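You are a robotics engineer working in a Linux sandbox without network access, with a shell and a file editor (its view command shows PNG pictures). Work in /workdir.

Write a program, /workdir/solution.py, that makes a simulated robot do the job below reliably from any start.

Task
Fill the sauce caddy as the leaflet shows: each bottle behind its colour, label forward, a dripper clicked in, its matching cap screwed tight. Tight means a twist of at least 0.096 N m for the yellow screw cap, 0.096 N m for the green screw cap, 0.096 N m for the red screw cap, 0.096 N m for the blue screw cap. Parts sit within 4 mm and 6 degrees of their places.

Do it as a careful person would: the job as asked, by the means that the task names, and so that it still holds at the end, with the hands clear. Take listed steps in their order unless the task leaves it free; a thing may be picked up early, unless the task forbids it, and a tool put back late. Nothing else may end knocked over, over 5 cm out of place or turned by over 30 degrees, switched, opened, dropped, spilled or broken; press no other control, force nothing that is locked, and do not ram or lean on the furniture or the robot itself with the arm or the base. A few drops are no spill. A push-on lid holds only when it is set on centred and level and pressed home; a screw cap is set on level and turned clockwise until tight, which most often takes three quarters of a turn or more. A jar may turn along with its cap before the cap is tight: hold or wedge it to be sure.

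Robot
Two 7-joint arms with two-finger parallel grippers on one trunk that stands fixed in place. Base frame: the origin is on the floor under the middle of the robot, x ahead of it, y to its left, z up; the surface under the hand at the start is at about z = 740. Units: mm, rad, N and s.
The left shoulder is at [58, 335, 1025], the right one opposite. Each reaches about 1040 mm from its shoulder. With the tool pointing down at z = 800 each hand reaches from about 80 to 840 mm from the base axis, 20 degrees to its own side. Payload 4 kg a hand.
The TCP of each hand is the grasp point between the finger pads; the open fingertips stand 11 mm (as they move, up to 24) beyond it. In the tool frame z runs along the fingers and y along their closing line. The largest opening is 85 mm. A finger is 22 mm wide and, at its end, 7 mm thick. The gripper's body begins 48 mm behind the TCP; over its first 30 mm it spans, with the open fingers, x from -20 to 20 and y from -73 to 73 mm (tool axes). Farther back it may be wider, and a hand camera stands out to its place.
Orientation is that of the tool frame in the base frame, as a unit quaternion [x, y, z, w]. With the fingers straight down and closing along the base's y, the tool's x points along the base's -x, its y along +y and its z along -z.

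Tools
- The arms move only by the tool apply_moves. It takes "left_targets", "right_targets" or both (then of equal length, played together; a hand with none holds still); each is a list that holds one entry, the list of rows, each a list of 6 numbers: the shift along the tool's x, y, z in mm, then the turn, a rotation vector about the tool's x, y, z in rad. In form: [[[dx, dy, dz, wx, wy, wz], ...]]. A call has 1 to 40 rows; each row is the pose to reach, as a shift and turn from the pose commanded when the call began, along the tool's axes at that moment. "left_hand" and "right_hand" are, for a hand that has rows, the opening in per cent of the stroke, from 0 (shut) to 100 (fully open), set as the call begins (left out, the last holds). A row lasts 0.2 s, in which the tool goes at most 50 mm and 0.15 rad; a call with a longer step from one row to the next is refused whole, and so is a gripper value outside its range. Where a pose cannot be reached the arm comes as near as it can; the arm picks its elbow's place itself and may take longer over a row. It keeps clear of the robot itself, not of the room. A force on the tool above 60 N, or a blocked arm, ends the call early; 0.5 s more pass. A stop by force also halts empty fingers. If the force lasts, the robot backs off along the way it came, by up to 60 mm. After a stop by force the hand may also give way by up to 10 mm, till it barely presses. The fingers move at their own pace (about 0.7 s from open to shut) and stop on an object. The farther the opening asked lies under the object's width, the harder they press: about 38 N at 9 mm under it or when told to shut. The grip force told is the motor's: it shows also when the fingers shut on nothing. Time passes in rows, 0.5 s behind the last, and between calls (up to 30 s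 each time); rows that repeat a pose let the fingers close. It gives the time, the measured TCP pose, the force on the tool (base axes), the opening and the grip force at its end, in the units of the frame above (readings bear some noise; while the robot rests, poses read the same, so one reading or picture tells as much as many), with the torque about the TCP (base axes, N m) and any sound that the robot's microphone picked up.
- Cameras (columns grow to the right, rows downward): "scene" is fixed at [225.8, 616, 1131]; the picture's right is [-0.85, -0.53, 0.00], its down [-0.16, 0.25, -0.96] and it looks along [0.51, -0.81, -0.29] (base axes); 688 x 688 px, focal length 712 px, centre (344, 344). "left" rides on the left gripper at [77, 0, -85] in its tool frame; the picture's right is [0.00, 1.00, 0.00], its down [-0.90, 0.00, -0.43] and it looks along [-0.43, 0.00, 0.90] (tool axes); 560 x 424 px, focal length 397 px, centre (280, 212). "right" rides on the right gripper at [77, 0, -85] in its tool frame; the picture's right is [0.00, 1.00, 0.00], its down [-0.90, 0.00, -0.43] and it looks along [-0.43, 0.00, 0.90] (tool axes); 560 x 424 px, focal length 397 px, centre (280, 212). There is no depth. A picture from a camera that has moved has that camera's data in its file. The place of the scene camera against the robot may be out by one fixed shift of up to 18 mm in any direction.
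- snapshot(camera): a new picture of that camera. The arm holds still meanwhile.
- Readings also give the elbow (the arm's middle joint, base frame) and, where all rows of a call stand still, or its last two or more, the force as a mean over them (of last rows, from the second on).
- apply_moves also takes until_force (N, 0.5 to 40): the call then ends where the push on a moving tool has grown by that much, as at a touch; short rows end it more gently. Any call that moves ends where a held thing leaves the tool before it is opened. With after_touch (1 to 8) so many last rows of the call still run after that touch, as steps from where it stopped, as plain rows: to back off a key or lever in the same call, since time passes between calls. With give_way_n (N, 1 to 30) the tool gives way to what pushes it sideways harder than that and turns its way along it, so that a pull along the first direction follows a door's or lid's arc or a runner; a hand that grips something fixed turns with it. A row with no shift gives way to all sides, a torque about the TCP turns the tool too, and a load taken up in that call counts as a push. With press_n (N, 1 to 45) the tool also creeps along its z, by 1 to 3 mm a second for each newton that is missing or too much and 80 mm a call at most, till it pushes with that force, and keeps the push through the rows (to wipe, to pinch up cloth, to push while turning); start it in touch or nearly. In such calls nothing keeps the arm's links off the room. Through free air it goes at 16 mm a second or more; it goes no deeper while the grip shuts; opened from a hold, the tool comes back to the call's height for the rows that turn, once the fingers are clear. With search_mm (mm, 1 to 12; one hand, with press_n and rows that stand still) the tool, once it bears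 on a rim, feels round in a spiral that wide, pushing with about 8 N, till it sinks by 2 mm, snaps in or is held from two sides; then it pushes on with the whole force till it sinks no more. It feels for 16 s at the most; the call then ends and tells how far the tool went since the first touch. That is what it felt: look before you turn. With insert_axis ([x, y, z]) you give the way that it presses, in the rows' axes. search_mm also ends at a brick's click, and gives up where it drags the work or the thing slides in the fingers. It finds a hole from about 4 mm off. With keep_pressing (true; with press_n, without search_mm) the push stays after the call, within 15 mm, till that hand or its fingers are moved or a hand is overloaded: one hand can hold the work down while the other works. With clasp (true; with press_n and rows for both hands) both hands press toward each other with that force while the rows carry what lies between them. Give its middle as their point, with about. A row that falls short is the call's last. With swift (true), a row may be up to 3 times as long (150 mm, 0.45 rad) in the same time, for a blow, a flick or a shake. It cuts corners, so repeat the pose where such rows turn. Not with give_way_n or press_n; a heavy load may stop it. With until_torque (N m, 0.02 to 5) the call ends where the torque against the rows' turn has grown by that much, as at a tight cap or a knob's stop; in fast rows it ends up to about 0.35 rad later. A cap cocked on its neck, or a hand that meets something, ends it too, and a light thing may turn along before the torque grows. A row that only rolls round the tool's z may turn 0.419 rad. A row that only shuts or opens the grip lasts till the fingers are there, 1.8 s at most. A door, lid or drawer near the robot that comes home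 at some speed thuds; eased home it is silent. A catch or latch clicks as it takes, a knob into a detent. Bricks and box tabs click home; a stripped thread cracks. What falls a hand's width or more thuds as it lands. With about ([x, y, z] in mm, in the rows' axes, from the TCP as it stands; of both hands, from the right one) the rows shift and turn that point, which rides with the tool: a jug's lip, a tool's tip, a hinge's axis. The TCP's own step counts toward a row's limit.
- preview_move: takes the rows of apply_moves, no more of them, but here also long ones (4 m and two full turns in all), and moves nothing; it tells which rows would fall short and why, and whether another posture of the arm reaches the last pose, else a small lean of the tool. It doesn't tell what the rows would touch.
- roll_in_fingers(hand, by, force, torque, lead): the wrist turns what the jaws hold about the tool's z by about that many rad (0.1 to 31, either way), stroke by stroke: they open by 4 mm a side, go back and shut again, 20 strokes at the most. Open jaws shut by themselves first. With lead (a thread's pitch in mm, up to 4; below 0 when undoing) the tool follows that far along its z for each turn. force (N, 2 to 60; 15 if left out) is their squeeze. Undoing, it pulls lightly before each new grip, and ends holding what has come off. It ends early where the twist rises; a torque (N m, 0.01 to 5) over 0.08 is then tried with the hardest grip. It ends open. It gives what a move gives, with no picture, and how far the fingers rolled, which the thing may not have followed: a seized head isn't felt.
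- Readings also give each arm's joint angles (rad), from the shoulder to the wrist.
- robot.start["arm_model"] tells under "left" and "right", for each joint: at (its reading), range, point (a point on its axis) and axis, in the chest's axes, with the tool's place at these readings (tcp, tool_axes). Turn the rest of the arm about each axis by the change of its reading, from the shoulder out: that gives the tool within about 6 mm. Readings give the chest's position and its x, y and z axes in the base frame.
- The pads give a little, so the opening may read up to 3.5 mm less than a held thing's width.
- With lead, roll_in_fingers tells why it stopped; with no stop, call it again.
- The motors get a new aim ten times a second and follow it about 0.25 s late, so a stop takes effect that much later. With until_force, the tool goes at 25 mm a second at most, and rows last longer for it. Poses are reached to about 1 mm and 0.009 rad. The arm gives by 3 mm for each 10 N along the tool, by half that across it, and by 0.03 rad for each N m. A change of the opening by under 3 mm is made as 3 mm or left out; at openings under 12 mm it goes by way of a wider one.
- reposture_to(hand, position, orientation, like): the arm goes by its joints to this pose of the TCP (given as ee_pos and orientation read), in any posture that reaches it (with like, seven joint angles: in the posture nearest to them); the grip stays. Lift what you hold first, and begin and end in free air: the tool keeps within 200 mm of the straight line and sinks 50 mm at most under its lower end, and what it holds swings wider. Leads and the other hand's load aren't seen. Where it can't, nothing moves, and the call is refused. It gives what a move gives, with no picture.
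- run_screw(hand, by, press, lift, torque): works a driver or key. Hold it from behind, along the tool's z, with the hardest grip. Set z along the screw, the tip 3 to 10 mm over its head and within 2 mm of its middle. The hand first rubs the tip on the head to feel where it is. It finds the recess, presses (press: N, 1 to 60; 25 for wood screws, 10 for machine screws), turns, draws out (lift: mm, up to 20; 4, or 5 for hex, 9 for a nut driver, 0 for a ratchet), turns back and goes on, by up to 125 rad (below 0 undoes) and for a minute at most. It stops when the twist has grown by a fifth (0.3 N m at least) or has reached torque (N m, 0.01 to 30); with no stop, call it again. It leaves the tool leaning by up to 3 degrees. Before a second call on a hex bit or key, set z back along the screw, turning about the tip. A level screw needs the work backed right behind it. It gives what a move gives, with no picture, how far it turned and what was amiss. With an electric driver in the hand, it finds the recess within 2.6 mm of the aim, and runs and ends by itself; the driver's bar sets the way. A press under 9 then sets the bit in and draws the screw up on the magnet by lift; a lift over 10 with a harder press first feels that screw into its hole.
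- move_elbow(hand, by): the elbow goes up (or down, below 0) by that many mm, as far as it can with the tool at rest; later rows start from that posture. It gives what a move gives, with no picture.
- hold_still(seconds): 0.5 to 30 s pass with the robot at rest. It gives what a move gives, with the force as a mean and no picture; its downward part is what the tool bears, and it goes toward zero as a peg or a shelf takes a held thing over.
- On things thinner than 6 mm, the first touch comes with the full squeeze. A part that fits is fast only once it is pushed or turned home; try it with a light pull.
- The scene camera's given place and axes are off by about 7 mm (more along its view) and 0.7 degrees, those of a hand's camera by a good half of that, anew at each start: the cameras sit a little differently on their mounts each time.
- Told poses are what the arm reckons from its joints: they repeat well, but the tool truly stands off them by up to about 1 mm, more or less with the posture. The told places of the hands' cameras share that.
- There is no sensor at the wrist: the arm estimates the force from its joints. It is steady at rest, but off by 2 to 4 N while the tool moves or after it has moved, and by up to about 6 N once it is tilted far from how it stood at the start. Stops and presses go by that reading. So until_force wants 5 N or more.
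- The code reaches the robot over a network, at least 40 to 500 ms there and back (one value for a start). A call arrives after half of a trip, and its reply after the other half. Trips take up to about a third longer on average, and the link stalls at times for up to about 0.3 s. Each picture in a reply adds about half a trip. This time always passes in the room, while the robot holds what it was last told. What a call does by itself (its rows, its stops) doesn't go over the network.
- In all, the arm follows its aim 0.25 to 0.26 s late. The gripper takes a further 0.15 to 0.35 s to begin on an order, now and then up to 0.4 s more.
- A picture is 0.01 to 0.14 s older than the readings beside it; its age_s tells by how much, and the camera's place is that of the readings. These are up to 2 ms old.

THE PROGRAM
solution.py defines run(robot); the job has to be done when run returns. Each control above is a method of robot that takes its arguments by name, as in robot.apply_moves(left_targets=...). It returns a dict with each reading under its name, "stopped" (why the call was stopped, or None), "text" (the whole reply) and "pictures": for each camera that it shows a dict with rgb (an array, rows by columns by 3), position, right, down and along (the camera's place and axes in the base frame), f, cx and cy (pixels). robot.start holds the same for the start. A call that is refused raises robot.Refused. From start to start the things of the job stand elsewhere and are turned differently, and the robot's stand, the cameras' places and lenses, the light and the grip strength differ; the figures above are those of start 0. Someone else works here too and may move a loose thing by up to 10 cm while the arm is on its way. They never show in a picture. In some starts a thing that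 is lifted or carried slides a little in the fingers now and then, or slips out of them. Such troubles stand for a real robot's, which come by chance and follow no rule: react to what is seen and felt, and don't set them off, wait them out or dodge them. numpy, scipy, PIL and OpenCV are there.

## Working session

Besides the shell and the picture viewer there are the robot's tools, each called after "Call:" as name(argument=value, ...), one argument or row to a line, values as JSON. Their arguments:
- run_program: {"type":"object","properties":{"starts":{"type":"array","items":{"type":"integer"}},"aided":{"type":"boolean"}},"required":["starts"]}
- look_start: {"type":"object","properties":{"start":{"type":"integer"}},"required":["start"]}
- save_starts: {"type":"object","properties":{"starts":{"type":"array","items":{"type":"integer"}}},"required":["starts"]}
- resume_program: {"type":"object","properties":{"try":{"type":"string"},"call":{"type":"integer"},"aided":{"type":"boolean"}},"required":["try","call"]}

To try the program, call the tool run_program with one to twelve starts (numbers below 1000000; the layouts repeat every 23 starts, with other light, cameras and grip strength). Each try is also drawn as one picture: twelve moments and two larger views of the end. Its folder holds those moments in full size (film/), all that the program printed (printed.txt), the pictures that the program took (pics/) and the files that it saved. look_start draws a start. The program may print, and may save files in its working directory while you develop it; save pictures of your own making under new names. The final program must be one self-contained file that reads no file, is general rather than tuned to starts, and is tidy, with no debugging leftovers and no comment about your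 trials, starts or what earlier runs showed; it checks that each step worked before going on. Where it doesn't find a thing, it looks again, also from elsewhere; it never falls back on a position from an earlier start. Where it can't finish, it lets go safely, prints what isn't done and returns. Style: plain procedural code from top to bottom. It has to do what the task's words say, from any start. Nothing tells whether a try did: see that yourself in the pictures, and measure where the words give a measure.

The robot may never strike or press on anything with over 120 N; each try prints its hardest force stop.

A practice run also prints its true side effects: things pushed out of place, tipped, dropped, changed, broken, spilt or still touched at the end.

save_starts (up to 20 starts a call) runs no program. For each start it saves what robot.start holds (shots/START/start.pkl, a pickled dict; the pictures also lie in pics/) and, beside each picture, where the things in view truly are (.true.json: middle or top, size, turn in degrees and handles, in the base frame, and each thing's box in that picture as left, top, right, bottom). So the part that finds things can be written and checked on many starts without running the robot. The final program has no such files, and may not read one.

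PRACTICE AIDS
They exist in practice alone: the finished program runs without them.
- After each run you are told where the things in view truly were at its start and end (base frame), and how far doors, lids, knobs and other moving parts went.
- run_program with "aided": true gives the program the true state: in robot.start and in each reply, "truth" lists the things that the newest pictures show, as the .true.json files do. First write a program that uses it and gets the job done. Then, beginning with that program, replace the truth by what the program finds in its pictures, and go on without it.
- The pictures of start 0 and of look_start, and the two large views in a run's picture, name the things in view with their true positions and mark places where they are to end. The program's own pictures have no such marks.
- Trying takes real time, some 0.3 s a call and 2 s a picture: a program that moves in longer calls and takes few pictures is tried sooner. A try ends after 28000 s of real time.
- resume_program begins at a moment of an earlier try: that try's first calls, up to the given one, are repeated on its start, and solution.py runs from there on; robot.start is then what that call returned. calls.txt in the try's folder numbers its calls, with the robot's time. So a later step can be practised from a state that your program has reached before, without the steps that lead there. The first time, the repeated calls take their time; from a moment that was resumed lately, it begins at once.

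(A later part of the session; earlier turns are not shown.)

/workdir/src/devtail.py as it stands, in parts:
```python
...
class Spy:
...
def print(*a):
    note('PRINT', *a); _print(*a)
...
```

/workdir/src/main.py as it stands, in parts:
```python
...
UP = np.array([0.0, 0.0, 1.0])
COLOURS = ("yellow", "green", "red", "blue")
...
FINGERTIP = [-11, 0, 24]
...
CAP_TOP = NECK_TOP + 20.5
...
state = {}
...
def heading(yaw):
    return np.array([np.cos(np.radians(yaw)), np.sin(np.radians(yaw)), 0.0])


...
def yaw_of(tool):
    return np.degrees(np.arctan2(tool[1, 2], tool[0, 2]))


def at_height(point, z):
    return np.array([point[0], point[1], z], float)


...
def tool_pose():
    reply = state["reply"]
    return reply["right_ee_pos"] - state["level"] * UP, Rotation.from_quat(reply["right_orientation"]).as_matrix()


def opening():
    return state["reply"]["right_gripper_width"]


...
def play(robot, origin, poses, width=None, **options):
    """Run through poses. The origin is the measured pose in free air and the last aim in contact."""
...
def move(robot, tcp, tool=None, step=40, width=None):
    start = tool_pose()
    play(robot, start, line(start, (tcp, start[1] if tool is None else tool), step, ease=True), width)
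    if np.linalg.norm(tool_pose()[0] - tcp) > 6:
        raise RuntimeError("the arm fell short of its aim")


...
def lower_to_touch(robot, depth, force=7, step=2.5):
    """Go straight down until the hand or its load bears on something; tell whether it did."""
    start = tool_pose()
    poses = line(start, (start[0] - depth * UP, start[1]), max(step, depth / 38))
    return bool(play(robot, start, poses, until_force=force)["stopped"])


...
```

```bash
cd /workdir; sed -n 800,1143p solution.py; cat src/devtail.py; cat tmp/edlib.py
```

```text
    state["bottles"][colour] = (point, find_label(robot, point, see_square(pic, point)))


def seated_neck(robot, colour, yaw, pitch):
    """The axis of the bottle in a pocket, seen from straight above."""
    point = pocket(colour, POCKET_FLOOR + BOTTLE_RING)
    neck = see_neck(look_from(robot, point, HOVER + 10, yaw, pitch, 56), point, POCKET_FLOOR, 6)
    if neck is None:
        raise RuntimeError(f"the {colour} bottle was not seen in its pocket")
    return neck


def neck_edges(pic, neck, drop, half):
    """The edges round the held bottle's neck, on a level grid that turns with the hand and lies lower by drop."""
    grid = level_grid(-drop * UP, half, 0.4) @ yaw_matrix(yaw_of(pic["tool"])).T
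    return np.dstack(edge_field(*sample(pic, grid + pic["tcp"] + pic["tool"] @ neck)))


def bottle_sag(gripped, carried, neck):
    """How far the held bottle has slid down between two pictures, given its neck in the tool frame."""
    before, drops = neck_edges(gripped, neck, 0, 12), np.arange(0, 40, 2)
    fits = [cv2.matchTemplate(neck_edges(carried, neck, drop, 20), before, cv2.TM_CCORR_NORMED).max() for drop in drops]
    return drops[np.argmax(fits)]


def carry_to_pocket(robot, colour, point, pitch):
    """Carry the bottle gripped at a point into its pocket; tell whether it kept its place in the hand and went in."""
    gripped = look(robot)
    ring = see_neck(gripped, point, 0, 8, 0.4)
    if ring is None:
        raise RuntimeError("the gripped bottle was not seen")
    neck = (ring - gripped["tcp"]) @ gripped["tool"]
    foot = (at_height(ring, 0) - gripped["tcp"]) @ gripped["tool"] * [1, 0, 1]
    rise(robot)
    if bottle_sag(gripped, look(robot), neck) > MOST_SAG:
        return False
    yaw = state["caddy"][1]
    carried = look_from(robot, pocket(colour, 0) - 190 * heading(yaw), TRANSIT, yaw, pitch)
    if bottle_sag(gripped, carried, neck) > MOST_SAG:
        return False
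    follow_caddy(colour, carried)
    tool = attitude(state["caddy"][1], pitch)
    seat = pocket(colour, POCKET_FLOOR) - tool @ foot
    travel(robot, at_height(seat, TRANSIT), tool)
    if not lower_into(robot, seat, tool, CADDY_TOP - POCKET_FLOOR + 5, 20):
        return False
    if tool_pose()[0][2] > seat[2] + 3:
        lower_to_touch(robot, 35, 12)
    return True


def place_bottle(robot, colour):
    """Put a bottle into its pocket. If it slides in the fingers or won't go in, stand it back for a new grip."""
    pitch = pocket_pitch(colour)
    measure_pocket(robot, colour, pitch)
    point = reach_for_bottle(robot, colour, "bottle", state["bottles"][colour][1], pitch)
    if not carry_to_pocket(robot, colour, point, pitch):
        print(f"The {colour} bottle slid in the fingers or did not go into its pocket; taking it anew.")
        stand_bottle(robot, colour, point, *state["held"]["from"])
        return
    release(robot, 50)
    state["stage"][colour] = "bottle in"
    seated_neck(robot, colour, state["caddy"][1], pitch)


def neck_room(point, yaw, posts):
    tcp, tool = grip_point("neck", point, yaw), attitude(yaw, PITCHES[0])
    if not (reachable(tcp, tool) and reachable(at_height(tcp, TRANSIT), tool)):
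        return -99
    return clearance(tcp, tool, GRIPS["neck"][2], posts) - 4


def move_bottle_aside(robot):
    """Carry a bottle that cannot be gripped as it stands, by its neck, to a place where it can."""
    best = None
    for colour, (point, yaw) in state["bottles"].items():
        posts = table_posts(point)
        picks = [y for y in range(-40, 61, 10) if neck_room(point, y, posts) > 0]
        for place in level_grid(np.array([670, -230, 0]), (100, 100), 20).reshape(-1, 3):
            if min(apart(place, post) - post[2] for post in posts) < 42:
                continue
            for pick in picks:
                turn = np.clip(-yaw, -30 - pick, 55 - pick)
                cost = apart(place, point) / 10 + abs(yaw + turn) + abs(pick + turn / 2 - natural_yaw(point)) / 5
                if (best is None or cost < best[0]) and neck_room(place, pick + turn, posts) > 0 \
                        and body_room(colour, place, np.clip(yaw + turn, -40, 50), posts) > 8:
                    best = (cost, colour, place, pick, turn)
    if best is None:
        raise RuntimeError("there is no room to grip a bottle")
    _, colour, place, pick, turn = best
    reach_for_bottle(robot, colour, "neck", pick, PITCHES[0])
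    stand_bottle(robot, colour, place, grip_point("neck", place, pick + turn), attitude(pick + turn, PITCHES[0]))


def seat_bottles(robot):
    """Seat the bottles one by one, always the one next that leaves the hand the most room."""
    for _ in range(40):
        todo = [colour for colour in COLOURS if state["stage"][colour] == "loose"]
        if not todo or state["failures"] >= 2 * TRIES:
            return
        try:
            if not state["bottles"]:
                find_bottles(robot, todo)
            room = {colour: placing_room(colour) for colour in state["bottles"]}
            colour = max(room, key=room.get)
            if room[colour] < 0:
                move_bottle_aside(robot)
            else:
                place_bottle(robot, colour)
        except (RuntimeError, robot.Refused) as reason:
            recover(robot, reason)
            state["bottles"] = {}


# ---------------------------------------------------------------- drippers and caps

def neck_approach(colour):
    """The lean and the span of yaws with which the hand can work on a seated bottle's top."""
    for pitch in PITCHES:
        yaws = [yaw for yaw in state["caddy"][1] + np.arange(-16, 56, 2)
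                if all(reachable(pocket(colour, z) - 6 * heading(yaw), attitude(yaw, pitch)) for z in (145, TRANSIT))]
        if yaws and yaws[-1] - yaws[0] >= 50:
            return pitch, yaws[0], yaws[-1]
    raise RuntimeError(f"the {colour} bottle is out of reach")


def see_held(pic, outline, point):
    """The middle of the held cap's or dripper's top in the tool frame."""
    seen = see_round(pic, outline, point, 6, 0.3, 0.25)
    if seen is None:
        raise RuntimeError("the part was not seen where the fingers should hold it")
    return (seen - pic["tcp"]) @ pic["tool"]


def cap_front(pic, top):
    """How much farther ahead the held cap's far edge shows than its top, given in the tool frame, implies."""
    normals = np.array([heading(yaw_of(pic["tool"]) + turn) for turn in range(-40, 41, 4)])
    return np.median(edge_offsets(pic, pic["tcp"] + pic["tool"] @ top + CAP_RADIUS * normals, normals, 3)[0])


def pick_small_part(robot, kind, known, pitch):
    """Grip the cap or dripper near a known place; gives the middle of its top in the tool frame, and a picture."""
    outline = CAP if kind == "cap" else NOZZLE
    posts = [post for post in table_posts(known) if post[3] > 20]
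    posts += [post for colour in COLOURS for post in bottle_posts(pocket(colour, 0), POCKET_FLOOR + 21)]
    options = {yaw: min(clearance(grip_point(kind, known, yaw), attitude(yaw, pitch), GRIPS[kind][2], posts), 10)
               - abs(yaw - natural_yaw(known)) / 50 for yaw in range(-45, 76, 5)
               if reachable(grip_point(kind, known, yaw), attitude(yaw, pitch))}
    yaw = max(options, key=options.get, default=None)
    if yaw is None or options[yaw] < 0.5:
        raise RuntimeError(f"there is no room to grip the {kind}")
    tool = attitude(yaw, pitch)
    seen = see_round(look_from(robot, known, 130, yaw, pitch, GRIPS[kind][2]), outline, known, 10, 0.5)
    if seen is None:
        raise RuntimeError(f"the {kind} is not where it was")
    move(robot, at_height(grip_point(kind, seen, yaw), 90), tool)
    settle(robot, grip_point(kind, seen, yaw), tool)
    if see_round(look(robot), outline, seen, 2.5, 0.3) is None:
        raise RuntimeError(f"the {kind} is not between the fingers")
    take(robot, kind)
    pic = look(robot)
    return see_held(pic, outline, seen), pic


def bring_over(robot, top, goal, tool):
    """Carry the held part's top to a goal and take a picture of how it sits in the fingers."""
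    travel(robot, at_height(goal - tool @ top, TRANSIT), tool)
    settle(robot, goal - tool @ top, tool)
    return look(robot)


def reach_for_top(robot, kind, colour, yaw, pitch):
    """Bring the open fingers round the dripper or cap that is on a bottle; gives its top, also in the tool frame."""
    outline, z, base = (CAP, CAP_TOP + 3, CAP_HEIGHT) if kind == "cap" else (NOZZLE, DRIPPER_TOP, DRIPPER_IN_STAND)
    pic = look_from(robot, pocket(colour, z), HOVER + 20, yaw, pitch, GRIPS[kind][2])
    point = see_round(pic, outline, pocket(colour, z), 8, 0.5)
    if point is None:
        raise RuntimeError(f"the {kind} on the {colour} bottle was not seen")
    tool = attitude(yaw, pitch)
    tcp = grip_point(kind, point, yaw) + (point[2] - base) * UP
    move(robot, at_height(tcp, HOVER + 20), tool)
    settle(robot, tcp, tool)
    return point, (point - tcp) @ tool


def press_home(robot, yaw):
    """Push down harder step by step until a click is heard, then ease off."""
    start = state["aim"]
    way = -UP - 0.08 * heading(yaw)
    for depth in range(14, 70, 6):
        reply = play(robot, state["aim"], line(state["aim"], (start[0] + depth * way, start[1]), 3))
        if state["clicked"] or np.linalg.norm(reply["right_ft_force"]) > 46:
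            break
    play(robot, state["aim"], line(state["aim"], start, 8))


def set_dripper_on(robot, colour, yaw, pitch):
    if not state["drippers"]:
        raise RuntimeError("no dripper was found")
    tool = attitude(yaw, pitch)
    neck = seated_neck(robot, colour, yaw, pitch)
    known = min(state["drippers"], key=lambda point: apart(point, neck))
    top, _ = pick_small_part(robot, "dripper", known, pitch)
    state["drippers"] = [point for point in state["drippers"] if point is not known]
    pic = bring_over(robot, top, at_height(neck, NECK_TOP + DRIPPER_LENGTH + 9), tool)
    top = see_held(pic, NOZZLE, pic["tcp"] + pic["tool"] @ top)
    state["clicked"] = False
    if not lower_into(robot, at_height(neck, DRIPPER_TOP + 1.5) - tool @ top, tool, 11, 3.5):
        raise RuntimeError(f"the dripper did not enter the {colour} bottle")
    state["stage"][colour] = "dripper on"


def fit_dripper(robot, colour):
    pitch, low, high = neck_approach(colour)
    yaw = (low + high) / 2
    if state["stage"][colour] == "dripper on":
        reach_for_top(robot, "dripper", colour, yaw, pitch)
        take(robot, "dripper")
    else:
        set_dripper_on(robot, colour, yaw, pitch)
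    state["held"] = None
    press_home(robot, yaw)
    release(robot, GRIPS["dripper"][2])
    if not state["clicked"]:
        raise RuntimeError(f"the dripper did not click into the {colour} bottle")
    state["stage"][colour] = "dripper in"


def set_cap_on(robot, colour, yaw, pitch):
    """Set a bottle's cap level on its thread; gives the cap's top, and that in the tool frame."""
    if colour not in state["caps"]:
        raise RuntimeError(f"the {colour} cap was not found")
    tool = attitude(yaw, pitch)
    point = pocket(colour, DRIPPER_TOP)
    seen = see_round(look_from(robot, point, HOVER + 15, yaw, pitch, 56), NOZZLE, point, 7, 0.4)
    if seen is None:
        raise RuntimeError(f"the dripper of the {colour} bottle was not seen")
    top, gripped = pick_small_part(robot, "cap", state["caps"][colour], pitch)
    del state["caps"][colour]
    carried = bring_over(robot, top, at_height(seen, NECK_TOP + CAP_HEIGHT + 12), tool)
    if abs(cap_front(carried, top) - cap_front(gripped, top)) > 0.6 + 0.2 * state["failures"]:
        raise RuntimeError(f"the {colour} cap has slid in the fingers and may not be level")
    start = at_height(seen, THREAD_START)
    if not lower_into(robot, start - tool @ top, tool, 12, 3.5):
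        raise RuntimeError(f"the {colour} cap did not go onto its neck")
    state["held"], state["twists"], state["stage"][colour] = None, [], "cap on"
    return start, top


def swing(robot, origin, point, top, pitch, yaws):
    """Turn the hand from one yaw to another about an upright axis, with a cap's top at a point on it."""
    tools = [attitude(yaw, pitch) for yaw in np.linspace(*yaws, int(abs(yaws[1] - yaws[0]) / 7.5) + 2)[1:]]
    play(robot, origin, [(point - tool @ top, tool) for tool in tools])


def twist_felt():
    """The twist against a clockwise turn, in N m, from the torque reading and from how far the wrist gives."""
    lag = Rotation.from_matrix(tool_pose()[1] @ state["aim"][1].T).as_rotvec()[2]
    return (state["reply"]["right_ft_torque"][2] + lag / 0.03) / 2


def feel_cap(robot, point):
    """Lift the hand off the cap whose top is near a point, and feel that top's height with the shut fingertips."""
    tcp, tool = tool_pose()
    corner = tool @ FINGERTIP
    move(robot, at_height(tcp, point[2] + 12 - corner[2]), step=15)
    move(robot, point + 12 * UP - corner, width=0)
    lower_to_touch(robot, 20)
    height = (tool_pose()[0] + corner)[2]
    move(robot, tool_pose()[0] + 15 * UP, step=15, width=GRIPS["cap"][2])
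    return height


def screw_cap(robot, colour):
    """Turn a cap stroke by stroke until it is down and the fingers, which limit the twist, slip round it."""
    pitch, low, high = neck_approach(colour)
    if state["stage"][colour] == "cap on":
        point, top = reach_for_top(robot, "cap", colour, high, pitch)
    else:
        point, top = set_cap_on(robot, colour, high, pitch)
    middle, span = (low + high) / 2, high - low
    free_strokes = int(np.ceil(THREAD_TURN / span))
    twists = state["twists"]
    for _ in range(free_strokes + 8):
        set_fingers(robot, SCREW_GRIP)
        for yaws in ((high, middle), (middle, low)):
            point[2] = max(point[2] - THREAD_PITCH * span / 720, CAP_TOP)
            swing(robot, state["aim"], point - 1.5 * UP, top, pitch, yaws)
            twists.append(twist_felt())
        set_fingers(robot, GRIPS["cap"][2] - 4)
        twist = np.mean(twists[-4:]) - np.mean(twists[:2 * free_strokes - 4])
        tight = len(twists) >= 2 * free_strokes + 4 and twist > TIGHT
        if tight:
            break
        swing(robot, tool_pose(), point, top, pitch, (low, middle))
        tuck_elbow(robot, 70)
        swing(robot, tool_pose(), point, top, pitch, (middle, high))
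    height = feel_cap(robot, point)
    if not tight or abs(height - CAP_TOP) > 3.5:
        raise RuntimeError(f"the {colour} cap is not screwed down tight")
    state["stage"][colour] = "cap tight"


# ---------------------------------------------------------------- the job

def try_step(robot, step, colour):
    """Do one step on one bottle; after a failure, let go, look over the table anew and try again."""
    state["failures"] = 0
    while state["failures"] < TRIES:
        try:
            if state["failures"]:
                look_again(robot)
            step(robot, colour)
            return
        except (RuntimeError, robot.Refused) as reason:
            recover(robot, reason)


def run(robot):
    state.update(reply=robot.start, level=740.0, mount=np.zeros(6), eye=np.array([77.0, 0, -85]), told=[],
                 failures=0, held=None, topped=False, clicked=False, bottles={}, caps={}, drippers=[],
                 stage=dict.fromkeys(COLOURS, "loose"))
    get_ready(robot)
    for _ in range(4):
        try:
            explore(robot)
            break
        except (RuntimeError, robot.Refused) as reason:
            recover(robot, reason)
    else:
        print("Nothing is done: the caddy could not be found and measured.")
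        return
    seat_bottles(robot)
    state.update(topped=True, bottles={})
    for before, step in (("bottle in", fit_dripper), ("dripper in", screw_cap)):
        for colour in COLOURS:
            if state["stage"][colour] == before:
                try_step(robot, step, colour)
    let_go(robot)
    left = {colour: stage for colour, stage in state["stage"].items() if stage != "cap tight"}
    for colour, stage in left.items():
        print(f"Not done: the {colour} bottle got no further than '{stage}'.")
    if not left:
        print("Done: four bottles are in their pockets, with drippers clicked in and caps tight.")


import pickle, time
np.set_printoptions(precision=2, suppress=True, linewidth=250, legacy='1.25')
PICS = []
LOG = open('notes.txt', 'w')
DEV = {'n': 0, 'truth': []}
def fmt(a):
    if isinstance(a, (float, np.floating)): return '%.3f' % a
    if isinstance(a, (tuple, list)): return '(' + ' '.join(fmt(b) for b in a) + ')'
    if isinstance(a, dict): return ' '.join(k + ':' + fmt(b) for k, b in a.items())
    return str(a)
def note(*a):
    LOG.write('%d/%d ' % (DEV['n'], len(PICS) - 1) + ' '.join(fmt(b) for b in a) + '\n'); LOG.flush()
def truth(n):
    return [(t['centre'], t['yaw'], t['tilt']) for t in DEV['truth'] if n in t['name']]
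def keep(pic):
    PICS.append(pic)
    if len(PICS) > 3: PICS[-4] = None
    d = {k: v for k, v in pic.items() if k not in ('rgb', 'clear')}
    d['png'] = cv2.imencode('.png', pic['rgb'].astype(np.uint8))[1]
    d['state'] = {k: v for k, v in state.items() if k not in ('reply', 'survey')}
    d['truth'] = DEV['truth']; d['call'] = DEV['n']
    pickle.dump(d, open('p%03d.pkl' % (len(PICS) - 1), 'wb'))
class Spy:
    def __init__(s, r): s.r = r; s.start = r.start; s.Refused = r.Refused; s.f = open('moves.txt', 'w')
    def __getattr__(s, name):
        def f(**k):
            DEV['n'] += 1
            r = getattr(s.r, name)(**k)
            if r.get('truth'): DEV['truth'] = r['truth']
            if 'right_ee_pos' in r:
                extra = [l for l in r['text'].split('\n') if not l.startswith(('left', 'right', 'chest', 'clock', 'truth', 'stopped', 'hardest', 'stops so'))]
                s.f.write('%d %s t%s %s F%s T%s w%s %s J%s E%s %s %s\n' % (DEV['n'], name[:5], r['clock'], r['right_ee_pos'], r['right_ft_force'], r['right_ft_torque'], r['right_gripper_width'], r['right_finger_force'], r['right_joint angles'], r['right_elbow'], r['stopped'] or '', extra or '')); s.f.flush()
                if extra: note('EXTRA', ' | '.join(extra)[:200])
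            return r
        return f
_print = print
def print(*a):
    note('PRINT', *a); _print(*a)
_run = run
def run(robot):
    t = time.time()
    _run(Spy(robot))
    _print('calls', DEV['n'], 'pics', len(PICS), 'clock', state['reply']['clock'], 'real', round(time.time() - t))
s=open('/workdir/src/main.py').read()
def sub(a,b):
    global s
    assert s.count(a)==1,(s.count(a),a)
    s=s.replace(a,b)
def cut(a,b,new):
    global s
    assert s.count(a)==1,(s.count(a),a)
    i=s.index(a);j=s.index(b,i) if b else len(s)
    s=s[:i]+new+s[j:]
def save():open('/workdir/src/main.py','w').write(s)
```

```bash
cd /workdir; ls -t | head -20; ls -t tmp | head; ls -t src; ls -d */027* */*/027* 2>/dev/null; grep -n "def feel_cap" -A 14 src/main.py
```

```text
__pycache__
solution.py
runs
src
tmp
dev
shots
pics
start0
notes.txt
f.py
a.png
cal_024_start133.pkl
cal_024_start122.pkl
cal_024_start121.pkl
cal_024_start120.pkl
cal_024_start119.pkl
cal_024_start118.pkl
cal_024_start117.pkl
solution_v6_final.py
main.py
solution_v5_final.py
main_v5.py
solution_v4_final.py
main_v4.py
resume.py
main_v3.py
brief.sh
main_v2.py
o.py
sum.sh
main_v1.py
u1.py
build.sh
devtail.py
t9.py
t8.py
t7.py
t.py
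t6.py
t5.py
M2.pkl
t2.py
v.py
t4.py
t3.py
M.pkl
t1.py
runs/027_start207
1089:def feel_cap(robot, point):
1090-    """Lift the hand off the cap whose top is near a point, and feel that top's height with the shut fingertips."""
1091-    tcp, tool = tool_pose()
1092-    corner = tool @ FINGERTIP
1093-    move(robot, at_height(tcp, point[2] + 12 - corner[2]), step=15)
1094-    move(robot, point + 12 * UP - corner, width=0)
1095-    lower_to_touch(robot, 20)
1096-    height = (tool_pose()[0] + corner)[2]
1097-    move(robot, tool_pose()[0] + 15 * UP, step=15, width=GRIPS["cap"][2])
1098-    return height
1099-
1100-
1101-def screw_cap(robot, colour):
1102-    """Turn a cap stroke by stroke until it is down and the fingers, which limit the twist, slip round it."""
1103-    pitch, low, high = neck_approach(colour)
```

```bash
cd /workdir; ls runs/027_start207; cat runs/027_start207/printed.txt; cat runs/027_start207/moves.txt | cut -c1-260; sed -n 605,625p runs/026_start207/calls.txt | cut -c1-220; cat src/resume.py
```

```text
calls.txt
film
film.png
moves.txt
notes.txt
printed.txt
solution.py
[806.2  73.1 147.9] 38.1 -10.004641699199103
0 142.1362006985671
1 142.16744604244673
2 141.77228618824466
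3 141.89059113945956
4 141.9674460424468
5 141.98637794432875
6 142.02034603225758
7 142.10335959096454
8 142.06631388804794
9 141.97553017846587
10 142.00335959096464
11 142.03805138642588
12 141.87604972624544
13 141.72506485619581
1 apply t873.3 [806.0, 73.1, 925.3] F[1.8, -0.2, -1.7] T[-0.05, 0.19, 0.13] w38.1 0.1 J[0.944, 1.379, 1.641, 0.569, -1.136, 1.14, -0.593] E[313.1, -1.9, 1098.8]  
2 apply t874.9 [805.2, 73.2, 924.9] F[2.0, -1.4, 0.1] T[0.02, 0.34, 0.16] w0.0 29.9 J[0.949, 1.379, 1.641, 0.579, -1.136, 1.136, -0.588] E[310.9, -0.1, 1098.9]  
3 apply t877.2 [804.7, 73.0, 908.3] F[1.2, 0.1, 3.0] T[-0.18, 0.24, -0.03] w0.0 26.8 J[0.967, 1.4, 1.625, 0.62, -1.138, 1.098, -0.581] E[306.1, 5.1, 1089.9]  
4 apply t878.7 [804.8, 73.3, 920.0] F[1.6, 0.1, 0.6] T[-0.09, 0.18, -0.11] w41.9 0.1 J[0.946, 1.388, 1.656, 0.571, -1.159, 1.147, -0.59] E[313.1, -1.0, 1095.0]  
5 apply t879.7 [804.2, 73.4, 924.3] F[-0.1, 0.1, -0.4] T[-0.03, 0.01, 0.04] w41.9 0.1 J[0.946, 1.381, 1.656, 0.571, -1.155, 1.15, -0.586] E[313.0, -0.8, 1098.0]  
6 apply t881.4 [804.6, 72.6, 924.7] F[-0.6, -0.2, 0.1] T[-0.08, 0.06, 0.04] w0.0 27.0 J[0.944, 1.381, 1.656, 0.569, -1.155, 1.152, -0.588] E[313.0, -2.0, 1098.0]  
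7 apply t883.6 [804.7, 73.3, 908.4] F[1.1, 0.8, 3.5] T[-0.18, 0.24, -0.02] w0.0 26.7 J[0.956, 1.403, 1.642, 0.599, -1.154, 1.119, -0.586] E[309.9, 2.9, 1089.2]  
8 apply t884.6 [805.0, 72.6, 919.3] F[1.7, 0.4, 1.0] T[-0.09, 0.3, 0.04] w41.9 0.0 J[0.948, 1.386, 1.641, 0.579, -1.143, 1.136, -0.588] E[312.1, 0.1, 1096.1]  
9 apply t885.6 [805.0, 72.8, 925.4] F[2.8, -1.4, 0.3] T[0.13, 0.36, 0.14] w41.9 0.0 J[0.944, 1.377, 1.641, 0.571, -1.138, 1.145, -0.592] E[312.9, -2.0, 1099.2]  
10 apply t887.2 [804.7, 72.9, 925.2] F[2.7, -0.8, -0.1] T[0.05, 0.35, 0.02] w0.0 25.8 J[0.946, 1.377, 1.641, 0.571, -1.138, 1.143, -0.592] E[312.1, -1.1, 1100.1]  
11 apply t889.5 [804.3, 72.8, 908.0] F[0.7, -0.9, 4.8] T[0.09, 0.37, 0.15] w0.0 27.1 J[0.963, 1.4, 1.625, 0.613, -1.138, 1.107, -0.583] E[307.0, 4.1, 1090.0]  
12 apply t891.0 [804.6, 73.4, 920.3] F[1.5, 0.4, 1.0] T[-0.03, 0.38, 0.07] w41.9 0.2 J[0.946, 1.389, 1.66, 0.567, -1.155, 1.148, -0.593] E[312.9, -1.0, 1094.0]  
13 apply t892.0 [804.8, 73.2, 924.5] F[1.7, -0.3, 1.2] T[0.13, 0.47, 0.05] w41.9 0.0 J[0.942, 1.384, 1.66, 0.56, -1.15, 1.155, -0.597] E[313.9, -2.2, 1097.2]  
14 apply t893.8 [803.7, 74.4, 923.9] F[1.5, -0.5, 1.0] T[0.18, 0.45, 0.06] w0.0 29.3 J[0.946, 1.384, 1.66, 0.562, -1.15, 1.154, -0.595] E[313.0, -1.0, 1097.0]  
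15 apply t896.1 [804.1, 73.6, 908.1] F[0.5, -0.8, 4.5] T[0.02, 0.05, 0.09] w0.0 27.2 J[0.96, 1.405, 1.646, 0.599, -1.15, 1.119, -0.588] E[308.9, 4.1, 1088.0]  
16 apply t897.1 [803.7, 73.8, 918.6] F[2.3, 1.2, -1.2] T[-0.24, 0.19, -0.15] w41.9 0.1 J[0.949, 1.386, 1.641, 0.578, -1.141, 1.14, -0.592] E[310.9, -0.0, 1095.9]  
17 apply t898.1 [804.5, 73.4, 925.1] F[0.5, 0.8, -2.1] T[-0.19, -0.04, -0.05] w41.9 0.0 J[0.942, 1.377, 1.639, 0.564, -1.136, 1.15, -0.595] E[313.1, -2.1, 1100.0]  
18 apply t900.0 [804.4, 73.7, 925.3] F[0.5, 0.8, -2.1] T[-0.18, -0.04, -0.04] w0.0 30.3 J[0.942, 1.377, 1.639, 0.564, -1.136, 1.15, -0.595] E[313.1, -2.1, 1100.0]  
19 apply t902.2 [804.1, 73.5, 908.2] F[0.5, -0.8, 2.9] T[-0.05, 0.11, 0.1] w0.0 26.1 J[0.958, 1.398, 1.625, 0.6, -1.136, 1.114, -0.588] E[309.2, 3.0, 1091.2]  
20 apply t903.7 [803.7, 73.6, 919.7] F[1.9, -0.9, 0.0] T[0.07, 0.26, 0.06] w41.9 0.1 J[0.953, 1.391, 1.663, 0.583, -1.164, 1.143, -0.586] E[311.0, 0.9, 1094.0]  
21 apply t904.8 [804.2, 73.6, 924.6] F[0.7, -0.1, 0.9] T[0.04, 0.29, 0.01] w41.9 0.1 J[0.946, 1.384, 1.663, 0.571, -1.161, 1.15, -0.59] E[312.0, -0.9, 1097.2]  
22 apply t906.4 [804.1, 73.8, 924.8] F[0.8, 0.1, 0.9] T[0.02, 0.3, -0.01] w0.0 28.6 J[0.948, 1.384, 1.663, 0.572, -1.161, 1.15, -0.59] E[312.0, -0.9, 1097.2]  
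23 apply t908.6 [804.3, 73.6, 908.2] F[2.4, -0.7, 3.0] T[0.1, 0.28, 0.1] w0.0 27.0 J[0.962, 1.405, 1.649, 0.607, -1.161, 1.117, -0.583] E[308.0, 4.0, 1088.0]  
24 apply t910.1 [804.7, 73.2, 919.9] F[2.8, 0.8, -0.9] T[-0.21, 0.38, -0.05] w41.9 0.0 J[0.953, 1.388, 1.648, 0.588, -1.148, 1.133, -0.586] E[310.0, 0.8, 1095.1]  
25 apply t911.1 [804.2, 73.3, 924.8] F[1.3, 0.6, -0.9] T[-0.12, 0.2, -0.07] w41.9 0.1 J[0.951, 1.381, 1.648, 0.579, -1.145, 1.141, -0.59] E[310.8, -0.1, 1098.0]  
26 apply t912.8 [804.2, 73.3, 924.7] F[1.2, 0.7, -1.0] T[-0.12, 0.18, -0.08] w0.0 29.9 J[0.951, 1.381, 1.648, 0.579, -1.145, 1.14, -0.59] E[310.8, -0.1, 1098.0]  
27 apply t915.0 [804.7, 73.1, 908.2] F[-0.1, -2.4, 3.3] T[0.13, 0.06, 0.25] w0.0 27.4 J[0.965, 1.401, 1.634, 0.616, -1.145, 1.105, -0.583] E[307.0, 5.0, 1089.0]  
28 apply t916.6 [804.7, 73.2, 920.0] F[-0.1, -2.1, 1.0] T[0.19, 0.16, 0.2] w41.9 0.2 J[0.948, 1.384, 1.634, 0.572, -1.129, 1.136, -0.597] E[312.2, -0.0, 1097.1]  
29 apply t917.6 [804.8, 73.1, 924.7] F[0.3, -1.6, -1.1] T[0.09, 0.0, 0.12] w41.9 0.0 J[0.944, 1.377, 1.634, 0.564, -1.124, 1.145, -0.6] E[313.0, -2.0, 1099.1]  
30 apply t919.3 [804.0, 74.0, 924.7] F[0.4, -0.8, -0.3] T[0.06, 0.04, 0.05] w0.0 30.3 J[0.948, 1.377, 1.634, 0.565, -1.124, 1.145, -0.6] E[311.9, -1.1, 1099.0]  
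31 apply t921.5 [803.8, 74.0, 908.3] F[-0.1, -2.1, 5.0] T[0.28, 0.1, 0.32] w0.0 27.0 J[0.962, 1.407, 1.653, 0.602, -1.157, 1.119, -0.588] E[308.1, 4.0, 1086.9]  
32 apply t922.6 [803.9, 74.2, 918.5] F[2.0, -2.1, 0.5] T[0.27, 0.41, 0.3] w41.9 0.1 J[0.948, 1.388, 1.646, 0.574, -1.148, 1.141, -0.593] E[312.1, -0.0, 1095.2]  
33 apply t923.6 [804.4, 73.8, 926.2] F[1.9, -0.4, 0.7] T[0.12, 0.31, 0.08] w41.9 0.1 J[0.944, 1.377, 1.646, 0.564, -1.141, 1.152, -0.597] E[312.9, -1.8, 1100.0]  
34 apply t925.2 [803.7, 73.4, 924.9] F[1.2, -0.5, 0.7] T[0.11, 0.23, 0.04] w0.0 29.2 J[0.949, 1.379, 1.644, 0.576, -1.143, 1.145, -0.59] E[311.0, -0.0, 1099.1]  
35 apply t927.5 [803.8, 73.0, 908.3] F[1.0, 1.5, 3.9] T[-0.21, 0.15, -0.07] w0.0 27.3 J[0.963, 1.4, 1.63, 0.613, -1.143, 1.108, -0.583] E[306.9, 3.9, 1090.1]  
36 apply t928.5 [804.0, 73.0, 919.3] F[0.5, -0.8, -1.1] T[0.12, 0.01, 0.23] w41.9 0.1 J[0.948, 1.382, 1.63, 0.572, -1.126, 1.14, -0.597] E[312.1, -1.0, 1097.2]  
37 apply t929.5 [803.9, 72.6, 924.9] F[1.9, 0.0, 0.3] T[0.05, 0.34, 0.17] w41.9 0.1 J[0.944, 1.375, 1.63, 0.564, -1.122, 1.147, -0.599] E[312.9, -2.0, 1100.0]  
38 apply t931.2 [804.3, 74.1, 924.2] F[2.1, 1.0, 0.3] T[-0.06, 0.34, 0.12] w0.0 29.6 J[0.941, 1.377, 1.63, 0.555, -1.121, 1.148, -0.606] E[314.0, -3.0, 1099.9]  
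39 apply t933.4 [804.7, 74.3, 908.2] F[1.5, -1.8, 3.5] T[0.13, 0.17, 0.18] w0.0 26.9 J[0.955, 1.405, 1.649, 0.59, -1.154, 1.124, -0.595] E[309.9, 2.9, 1088.0]  
40 apply t934.9 [804.2, 74.0, 918.9] F[1.4, 0.3, 0.3] T[-0.01, 0.33, -0.07] w41.9 0.1 J[0.949, 1.389, 1.648, 0.576, -1.143, 1.14, -0.597] E[311.1, -0.2, 1095.0]  
41 apply t935.9 [804.8, 73.7, 925.1] F[2.9, -1.1, -0.3] T[0.18, 0.39, 0.14] w41.9 0.2 J[0.944, 1.381, 1.648, 0.562, -1.138, 1.148, -0.6] E[312.9, -2.1, 1097.8]  
42 apply t937.5 [804.6, 74.1, 925.3] F[2.8, -1.0, -0.2] T[0.18, 0.38, 0.15] w0.0 30.3 J[0.944, 1.379, 1.648, 0.562, -1.138, 1.148, -0.6] E[312.9, -1.9, 1098.9]  
43 apply t939.8 [804.4, 74.0, 908.2] F[0.6, -0.2, 3.3] T[0.01, 0.15, 0.22] w0.0 26.9 J[0.96, 1.401, 1.634, 0.6, -1.138, 1.114, -0.593] E[308.0, 4.0, 1088.9]  
44 apply t940.8 [804.6, 73.6, 919.5] F[1.0, 0.6, -1.9] T[-0.09, 0.0, -0.08] w41.9 0.1 J[0.951, 1.384, 1.632, 0.581, -1.126, 1.131, -0.597] E[310.0, 1.0, 1096.1]  
45 apply t941.8 [804.8, 73.7, 924.8] F[1.5, 0.3, -2.7] T[-0.16, -0.03, -0.09] w41.9 0.0 J[0.948, 1.377, 1.632, 0.571, -1.122, 1.138, -0.6] E[311.1, -1.0, 1100.1]  
46 apply t943.5 [804.4, 73.8, 924.7] F[2.3, -0.8, -1.5] T[0.01, 0.23, 0.04] w0.0 29.2 J[0.948, 1.375, 1.627, 0.571, -1.124, 1.14, -0.597] E[312.0, -1.1, 1100.9]  
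47 apply t945.7 [804.1, 73.6, 908.2] F[2.0, 0.3, 3.4] T[-0.12, 0.33, 0.14] w0.0 27.2 J[0.962, 1.405, 1.648, 0.607, -1.159, 1.115, -0.585] E[308.2, 4.0, 1087.9]  
48 apply t946.7 [804.4, 73.4, 919.8] F[0.5, -1.7, -2.7] T[0.1, -0.03, 0.22] w41.9 0.0 J[0.946, 1.388, 1.646, 0.567, -1.141, 1.147, -0.597] E[313.1, -1.0, 1096.0]  
49 apply t947.7 [804.3, 73.6, 925.0] F[1.6, -0.8, -1.9] T[0.03, 0.17, 0.13] w41.9 0.1 J[0.942, 1.379, 1.646, 0.559, -1.138, 1.154, -0.599] E[312.9, -1.9, 1099.1]  
50 apply t949.3 [804.1, 73.8, 924.6] F[1.6, -0.9, -1.9] T[0.05, 0.18, 0.14] w0.0 30.1 J[0.942, 1.379, 1.646, 0.56, -1.138, 1.154, -0.599] E[312.9, -1.9, 1099.1]  
51 apply t951.6 [804.5, 73.3, 908.1] F[0.0, -0.5, 2.6] T[-0.05, -0.04, 0.18] w0.0 26.6 J[0.958, 1.401, 1.632, 0.597, -1.138, 1.117, -0.592] E[309.0, 3.0, 1089.8]  
52 apply t953.1 [804.3, 73.5, 919.5] F[0.6, 0.1, -2.2] T[-0.06, -0.1, -0.04] w41.9 0.0 J[0.951, 1.384, 1.63, 0.578, -1.126, 1.133, -0.595] E[311.0, 0.1, 1097.0]  
53 apply t954.2 [804.3, 73.4, 924.6] F[1.1, 0.4, -0.9] T[-0.05, 0.12, -0.06] w41.9 0.1 J[0.948, 1.377, 1.63, 0.569, -1.121, 1.141, -0.599] E[311.1, -1.0, 1100.0]  
54 apply t956.2 [804.3, 73.5, 924.8] F[1.1, 0.4, -0.5] T[-0.05, 0.17, -0.06] w0.0 29.6 J[0.948, 1.377, 1.63, 0.569, -1.121, 1.141, -0.597] E[311.1, -1.0, 1100.0]  
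55 apply t958.4 [804.3, 73.3, 907.9] F[0.0, -1.0, 3.5] T[0.03, 0.06, 0.18] w0.0 27.1 J[0.962, 1.407, 1.649, 0.606, -1.155, 1.117, -0.586] E[308.1, 4.0, 1087.1]  
56 apply t959.5 [804.0, 73.6, 919.1] F[3.4, -0.3, -1.0] T[0.04, 0.3, 0.02] w41.9 0.1 J[0.949, 1.386, 1.644, 0.578, -1.145, 1.14, -0.592] E[311.0, -0.0, 1095.9]  
605 858.6 s apply_moves
606 859.8 s apply_moves
607 861.7 s apply_moves
608 863.5 s move_elbow
609 865.2 s apply_moves
610 867.3 s apply_moves
611 868.9 s apply_moves
612 870.7 s apply_moves
613 871.9 s apply_moves
614 873.3 s apply_moves
615 874.8 s apply_moves
616 877.1 s apply_moves
617 878.6 s apply_moves
618 879.6 s apply_moves
619 881.6 s apply_moves
620 883.0 s apply_moves
621 884.4 s apply_moves
622 885.8 s apply_moves
623 887.2 s apply_moves
624 887.3 s snapshot
625 888.9 s apply_moves
# usage: resume.py RUN PIC tailfile -> solution.py that restores the state saved with picture PIC; prints the call number
import sys,pickle,base64
d=pickle.load(open('/workdir/runs/%s/p%03d.pkl'%(sys.argv[1],int(sys.argv[2])),'rb'))
s=open('/workdir/src/main.py').read()+open('/workdir/src/devtail.py').read()
s+='\nimport base64\ndef restore(robot):\n    state.update(pickle.loads(base64.b64decode(%r)));state.update(reply=robot.start,clicked=False,failures=0);state["aim"]=tool_pose();return Spy(robot)\n'%base64.b64encode(pickle.dumps(d['state']))
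s+=open(sys.argv[3]).read()
open('/workdir/solution.py','w').write(s);print('call',d['call'],d['state']['stage'],d['state']['held'])
```

```bash
cd /workdir; tail -22 runs/027_start207/solution.py; cat runs/026_start207/printed.txt runs/026_start206/printed.txt runs/026_start210/printed.txt runs/026_start203/printed.txt
```

```text
                if extra: note('EXTRA', ' | '.join(extra)[:200])
            return r
        return f
_print = print
def print(*a):
    note('PRINT', *a); _print(*a)
_run = run
def run(robot):
    t = time.time()
    _run(Spy(robot))
    _print('calls', DEV['n'], 'pics', len(PICS), 'clock', state['reply']['clock'], 'real', round(time.time() - t))

def run(robot):
    state.update(reply=robot.start, level=741.0, mount=np.zeros(6), eye=np.array([77.0, 0, -85]), told=[],
                 failures=0, held=None, topped=True, clicked=False, bottles={}, caps={}, drippers=[],
                 stage=dict.fromkeys(COLOURS, "loose"), wood=np.zeros(3))
    robot=Spy(robot);state["aim"]=tool_pose()
    tcp,tool=tool_pose();print(tcp,opening(),yaw_of(tool))
    point=at_height(tcp+6*heading(yaw_of(tool)),CAP_TOP)
    for k in range(14):
        try:print(k,feel_cap(robot,point))
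        except RuntimeError as e:print(k,e,state["aim"][0],tool_pose()[0],state["reply"]["text"][-400:])
Trying again: the arm fell short of its aim
Done: four bottles are in their pockets, with drippers clicked in and caps tight.
Trying again: the cap is not between the fingers
Trying again: the arm fell short of its aim
Done: four bottles are in their pockets, with drippers clicked in and caps tight.
Trying again: the arm fell short of its aim
Done: four bottles are in their pockets, with drippers clicked in and caps tight.
Trying again: the blue cap has slid in the fingers and may not be level
Done: four bottles are in their pockets, with drippers clicked in and caps tight.
```

```bash
cd /workdir; cat > tmp/tail_probe.py <<'EOF'

def run(robot):
    state.update(reply=robot.start, level=740.0, mount=np.zeros(6), eye=np.array([77.0, 0, -85]), told=[],
                 failures=0, held=None, topped=True, clicked=False, bottles={}, caps={}, drippers=[],
                 stage=dict.fromkeys(COLOURS, "loose"), wood=np.zeros(3))
    robot=Spy(robot);state["aim"]=tool_pose()
    tcp,tool=tool_pose();print(tcp,opening(),yaw_of(tool))
    point=at_height(tcp+6*heading(yaw_of(tool)),CAP_TOP)
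    corner = tool @ FINGERTIP
    move(robot, at_height(tcp, point[2] + 12 - corner[2]), step=15)
    move(robot, point + 12 * UP - corner, width=0)
    state["aim"]=(point + 12 * UP - corner, tool)
    base=point-corner
    for d in list(range(6,-15,-2))+list(range(-12,13,4)):
        r=play(robot,state["aim"],[(base+d*UP,tool)]*3)
        print('aim',round(point[2]+d,1),'tip',(tool_pose()[0]+tool_pose()[1]@FINGERTIP).round(1),'F',r['right_ft_force'],'w',opening())
    for k in range(8):
        move(robot, point + 12 * UP - corner, tool, step=15)
        t=lower_to_touch(robot,32)
        print(k,t,(tool_pose()[0]+tool_pose()[1]@FINGERTIP).round(1),state['reply']['right_ft_force'],state['reply']['stopped'])
        move(robot, tool_pose()[0] + 15 * UP, step=15)
EOF
cat src/main.py src/devtail.py tmp/tail_probe.py > solution.py
```

```text
(no output)
```

Call:
resume_program(
  try="026_start207",
  call=613,
)

```text
start 207: the program ran to its end; ended at 935 s after 44 calls; force stops 0; side effects: none; picture: runs/028_start207/film.png
truly, at the start (base frame, mm): sauce caddy middle [804.0, 36.0, 758.0], turned -92.0 degrees; yellow-label bottle middle [731.0, -277.0, 798.0], turned -76.0 degrees; green-label bottle middle [642.0, -189.0, 798.0], turned -106.0 degrees; red-label bottle middle [758.0, -201.0, 798.0], turned -66.0 degrees; blue-label bottle middle [663.0, -316.0, 798.0], turned -108.0 degrees; white dripper middle [640.0, 30.0, 760.0], turned 17.0 degrees; yellow screw cap middle [572.0, 40.0, 757.0], turned 6.0 degrees; white dripper middle [654.0, -16.0, 760.0], turned 17.0 degrees; green screw cap middle [564.0, -133.0, 757.0], turned 11.0 degrees; white dripper middle [668.0, -62.0, 760.0], turned 17.0 degrees; red screw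 cap middle [565.0, 122.0, 757.0], turned 18.0 degrees; white dripper middle [682.0, -108.0, 760.0], turned 17.0 degrees; blue screw cap middle [694.0, 126.0, 757.0], turned -4.0 degrees; dripper stand middle [661.0, -39.0, 748.0], turned -73.0 degrees
truly, at the end (base frame, mm): sauce caddy middle [804.0, 37.0, 758.0], turned -92.0 degrees; yellow-label bottle middle [816.0, 138.0, 808.0], turned -94.0 degrees; green-label bottle middle [813.0, 70.0, 808.0], turned -94.0 degrees; red-label bottle middle [810.0, 2.0, 808.0], turned -92.0 degrees; blue-label bottle middle [808.0, -66.0, 808.0], turned -91.0 degrees; yellow screw cap middle [816.0, 138.0, 869.0], turned 31.0 degrees; green screw cap middle [813.0, 70.0, 869.0], turned 45.0 degrees; white dripper middle [810.0, 2.0, 870.0], turned 18.0 degrees; red screw cap middle [565.0, 122.0, 757.0], turned 18.0 degrees; white dripper middle [808.0, -66.0, 870.0], turned 19.0 degrees; blue screw cap middle [694.0, 126.0, 757.0], turned -4.0 degrees; dripper stand middle [661.0, -39.0, 748.0], turned -73.0 degrees; sauce caddy leaflet middle [1011.0, -87.0, 873.0], turned -90.0 degrees
0.6] w 0.0
aim 144.5 tip [812.2  71.9 144.8] F [2.6, -1.3, 1.3] w 0.0
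aim 142.5 tip [812.2  72.1 143.1] F [2.1, -1.0, 1.6] w 0.0
aim 140.5 tip [812.2  72.1 143.1] F [1.8, -1.2, 3.6] w 0.0
aim 138.5 tip [812.2  72.2 143. ] F [1.4, -1.7, 5.5] w 0.0
aim 136.5 tip [812.3  72.3 142.9] F [2.0, -2.5, 7.9] w 0.0
aim 134.5 tip [812.4  72.3 142.8] F [1.1, -2.7, 10.2] w 0.0
aim 132.5 tip [812.4  72.3 142.8] F [0.6, -2.3, 11.9] w 0.0
aim 134.5 tip [812.5  72.3 142.8] F [1.0, -2.3, 10.5] w 0.0
aim 138.5 tip [812.3  72.3 142.9] F [1.7, -2.2, 6.4] w 0.0
aim 142.5 tip [812.2  72.3 143.2] F [2.6, -1.8, 2.1] w 0.0
aim 146.5 tip [811.8  72.1 147.2] F [2.6, -0.5, -1.0] w 0.0
aim 150.5 tip [812.4  71.8 151.3] F [1.2, -0.9, -1.1] w 0.0
aim 154.5 tip [812.3  71.8 155.5] F [1.4, -1.3, -1.3] w 0.0
aim 158.5 tip [812.4  72.1 159.4] F [0.4, -0.7, -0.1] w 0.0
0 True [812.2  72.1 143.1] [0.7, -0.2, 1.0] stopped in row 10 (right hand): the force on the tool changed by as much as was asked; the commanded pose now lies on the row's line, as far along as the tool got
1 True [811.9  71.9 143.1] [-0.4, -0.4, 2.6] stopped in row 10 (right hand): the force on the tool changed by as much as was asked; the commanded pose now lies on the row's line, as far along as the tool got
2 True [812.3  72.  143.1] [1.0, -1.2, 0.2] stopped in row 10 (right hand): the force on the tool changed by as much as was asked; the commanded pose now lies on the row's line, as far along as the tool got
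3 True [812.9  71.8 143.1] [1.2, -0.3, 1.5] stopped in row 10 (right hand): the force on the tool changed by as much as was asked; the commanded pose now lies on the row's line, as far along as the tool got
4 True [812.5  72.4 143.1] [1.0, 1.3, 0.3] stopped in row 11 (right hand): the force on the tool changed by as much as was asked; the commanded pose now lies on the row's line, as far along as the tool got
5 True [812.1  71.9 143. ] [1.2, -0.1, 2.1] stopped in row 11 (right hand): the force on the tool changed by as much as was asked; the commanded pose now lies on the row's line, as far along as the tool got
6 True [812.3  72.9 143.2] [0.8, -0.8, 0.5] stopped in row 10 (right hand): the force on the tool changed by as much as was asked; the commanded pose now lies on the row's line, as far along as the tool got
7 True [811.9  71.9 143.2] [2.0, -1.8, 0.5] stopped in row 10 (right hand): the force on the tool changed by as much as was asked; the commanded pose now lies on the row's line, as far along as the tool got
```

```bash
cd /workdir; head -8 runs/028_start207/printed.txt; ls runs | tail -45 | tr '\n' ' '; for d in runs/025*; do echo $d; cat $d/printed.txt | head -20; tail -12 $d/solution.py; done
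```

```text
[806.2  73.1 148.9] 38.1 -10.004641699199103
aim 152.5 tip [811.9  72.2 152.8] F [0.5, -1.0, -1.0] w 0.0
aim 150.5 tip [811.9  72.  150.6] F [1.1, -0.2, -0.7] w 0.0
aim 148.5 tip [812.2  72.4 148.9] F [1.5, 0.2, 0.5] w 0.0
aim 146.5 tip [812.2  72.2 146.8] F [2.3, -0.3, 0.6] w 0.0
aim 144.5 tip [812.2  71.9 144.8] F [2.6, -1.3, 1.3] w 0.0
aim 142.5 tip [812.2  72.1 143.1] F [2.1, -1.0, 1.6] w 0.0
aim 140.5 tip [812.2  72.1 143.1] F [1.8, -1.2, 3.6] w 0.0
022_start100 022_start101 022_start102 022_start103 022_start104 022_start105 022_start106 022_start107 022_start108 022_start109 022_start110 022_start111 023_start110 024_start112 024_start113 024_start114 024_start115 024_start116 024_start117 024_start118 024_start119 024_start120 024_start121 024_start122 024_start133 025_start104 025_start107 025_start110 025_start113 025_start119 025_start122 026_start200 026_start201 026_start202 026_start203 026_start204 026_start205 026_start206 026_start207 026_start208 026_start209 026_start210 026_start211 027_start207 028_start207 runs/025_start104
Done: four bottles are in their pockets, with drippers clicked in and caps tight.
calls 826 pics 85 clock 1354.5 real 1441
                s.f.write('%d %s t%s %s F%s T%s w%s %s J%s E%s %s %s\n' % (DEV['n'], name[:5], r['clock'], r['right_ee_pos'], r['right_ft_force'], r['right_ft_torque'], r['right_gripper_width'], r['right_finger_force'], r['right_joint angles'], r['right_elbow'], r['stopped'] or '', extra or '')); s.f.flush()
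                if extra: note('EXTRA', ' | '.join(extra)[:200])
            return r
        return f
_print = print
def print(*a):
    note('PRINT', *a); _print(*a)
_run = run
def run(robot):
    t = time.time()
    _run(Spy(robot))
    _print('calls', DEV['n'], 'pics', len(PICS), 'clock', state['reply']['clock'], 'real', round(time.time() - t))
runs/025_start107
Done: four bottles are in their pockets, with drippers clicked in and caps tight.
calls 882 pics 89 clock 1259.5 real 1362
                s.f.write('%d %s t%s %s F%s T%s w%s %s J%s E%s %s %s\n' % (DEV['n'], name[:5], r['clock'], r['right_ee_pos'], r['right_ft_force'], r['right_ft_torque'], r['right_gripper_width'], r['right_finger_force'], r['right_joint angles'], r['right_elbow'], r['stopped'] or '', extra or '')); s.f.flush()
                if extra: note('EXTRA', ' | '.join(extra)[:200])
            return r
        return f
_print = print
def print(*a):
    note('PRINT', *a); _print(*a)
_run = run
def run(robot):
    t = time.time()
    _run(Spy(robot))
    _print('calls', DEV['n'], 'pics', len(PICS), 'clock', state['reply']['clock'], 'real', round(time.time() - t))
runs/025_start110
Done: four bottles are in their pockets, with drippers clicked in and caps tight.
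calls 889 pics 93 clock 1350.4 real 1458
                s.f.write('%d %s t%s %s F%s T%s w%s %s J%s E%s %s %s\n' % (DEV['n'], name[:5], r['clock'], r['right_ee_pos'], r['right_ft_force'], r['right_ft_torque'], r['right_gripper_width'], r['right_finger_force'], r['right_joint angles'], r['right_elbow'], r['stopped'] or '', extra or '')); s.f.flush()
                if extra: note('EXTRA', ' | '.join(extra)[:200])
            return r
        return f
_print = print
def print(*a):
    note('PRINT', *a); _print(*a)
_run = run
def run(robot):
    t = time.time()
    _run(Spy(robot))
    _print('calls', DEV['n'], 'pics', len(PICS), 'clock', state['reply']['clock'], 'real', round(time.time() - t))
runs/025_start113
Trying again: the cap is not between the fingers
Done: four bottles are in their pockets, with drippers clicked in and caps tight.
calls 902 pics 94 clock 1248.2 real 1380
                s.f.write('%d %s t%s %s F%s T%s w%s %s J%s E%s %s %s\n' % (DEV['n'], name[:5], r['clock'], r['right_ee_pos'], r['right_ft_force'], r['right_ft_torque'], r['right_gripper_width'], r['right_finger_force'], r['right_joint angles'], r['right_elbow'], r['stopped'] or '', extra or '')); s.f.flush()
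                if extra: note('EXTRA', ' | '.join(extra)[:200])
            return r
        return f
_print = print
def print(*a):
    note('PRINT', *a); _print(*a)
_run = run
def run(robot):
    t = time.time()
    _run(Spy(robot))
    _print('calls', DEV['n'], 'pics', len(PICS), 'clock', state['reply']['clock'], 'real', round(time.time() - t))
runs/025_start119
Trying again: the cap is not between the fingers
Trying again: the blue cap has slid in the fingers and may not be level
Done: four bottles are in their pockets, with drippers clicked in and caps tight.
calls 955 pics 109 clock 1539.0 real 1577
                s.f.write('%d %s t%s %s F%s T%s w%s %s J%s E%s %s %s\n' % (DEV['n'], name[:5], r['clock'], r['right_ee_pos'], r['right_ft_force'], r['right_ft_torque'], r['right_gripper_width'], r['right_finger_force'], r['right_joint angles'], r['right_elbow'], r['stopped'] or '', extra or '')); s.f.flush()
                if extra: note('EXTRA', ' | '.join(extra)[:200])
            return r
        return f
_print = print
def print(*a):
    note('PRINT', *a); _print(*a)
_run = run
def run(robot):
    t = time.time()
    _run(Spy(robot))
    _print('calls', DEV['n'], 'pics', len(PICS), 'clock', state['reply']['clock'], 'real', round(time.time() - t))
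runs/025_start122
Done: four bottles are in their pockets, with drippers clicked in and caps tight.
calls 847 pics 89 clock 1244.2 real 1340
                s.f.write('%d %s t%s %s F%s T%s w%s %s J%s E%s %s %s\n' % (DEV['n'], name[:5], r['clock'], r['right_ee_pos'], r['right_ft_force'], r['right_ft_torque'], r['right_gripper_width'], r['right_finger_force'], r['right_joint angles'], r['right_elbow'], r['stopped'] or '', extra or '')); s.f.flush()
                if extra: note('EXTRA', ' | '.join(extra)[:200])
            return r
        return f
_print = print
def print(*a):
    note('PRINT', *a); _print(*a)
_run = run
def run(robot):
    t = time.time()
    _run(Spy(robot))
    _print('calls', DEV['n'], 'pics', len(PICS), 'clock', state['reply']['clock'], 'real', round(time.time() - t))
```

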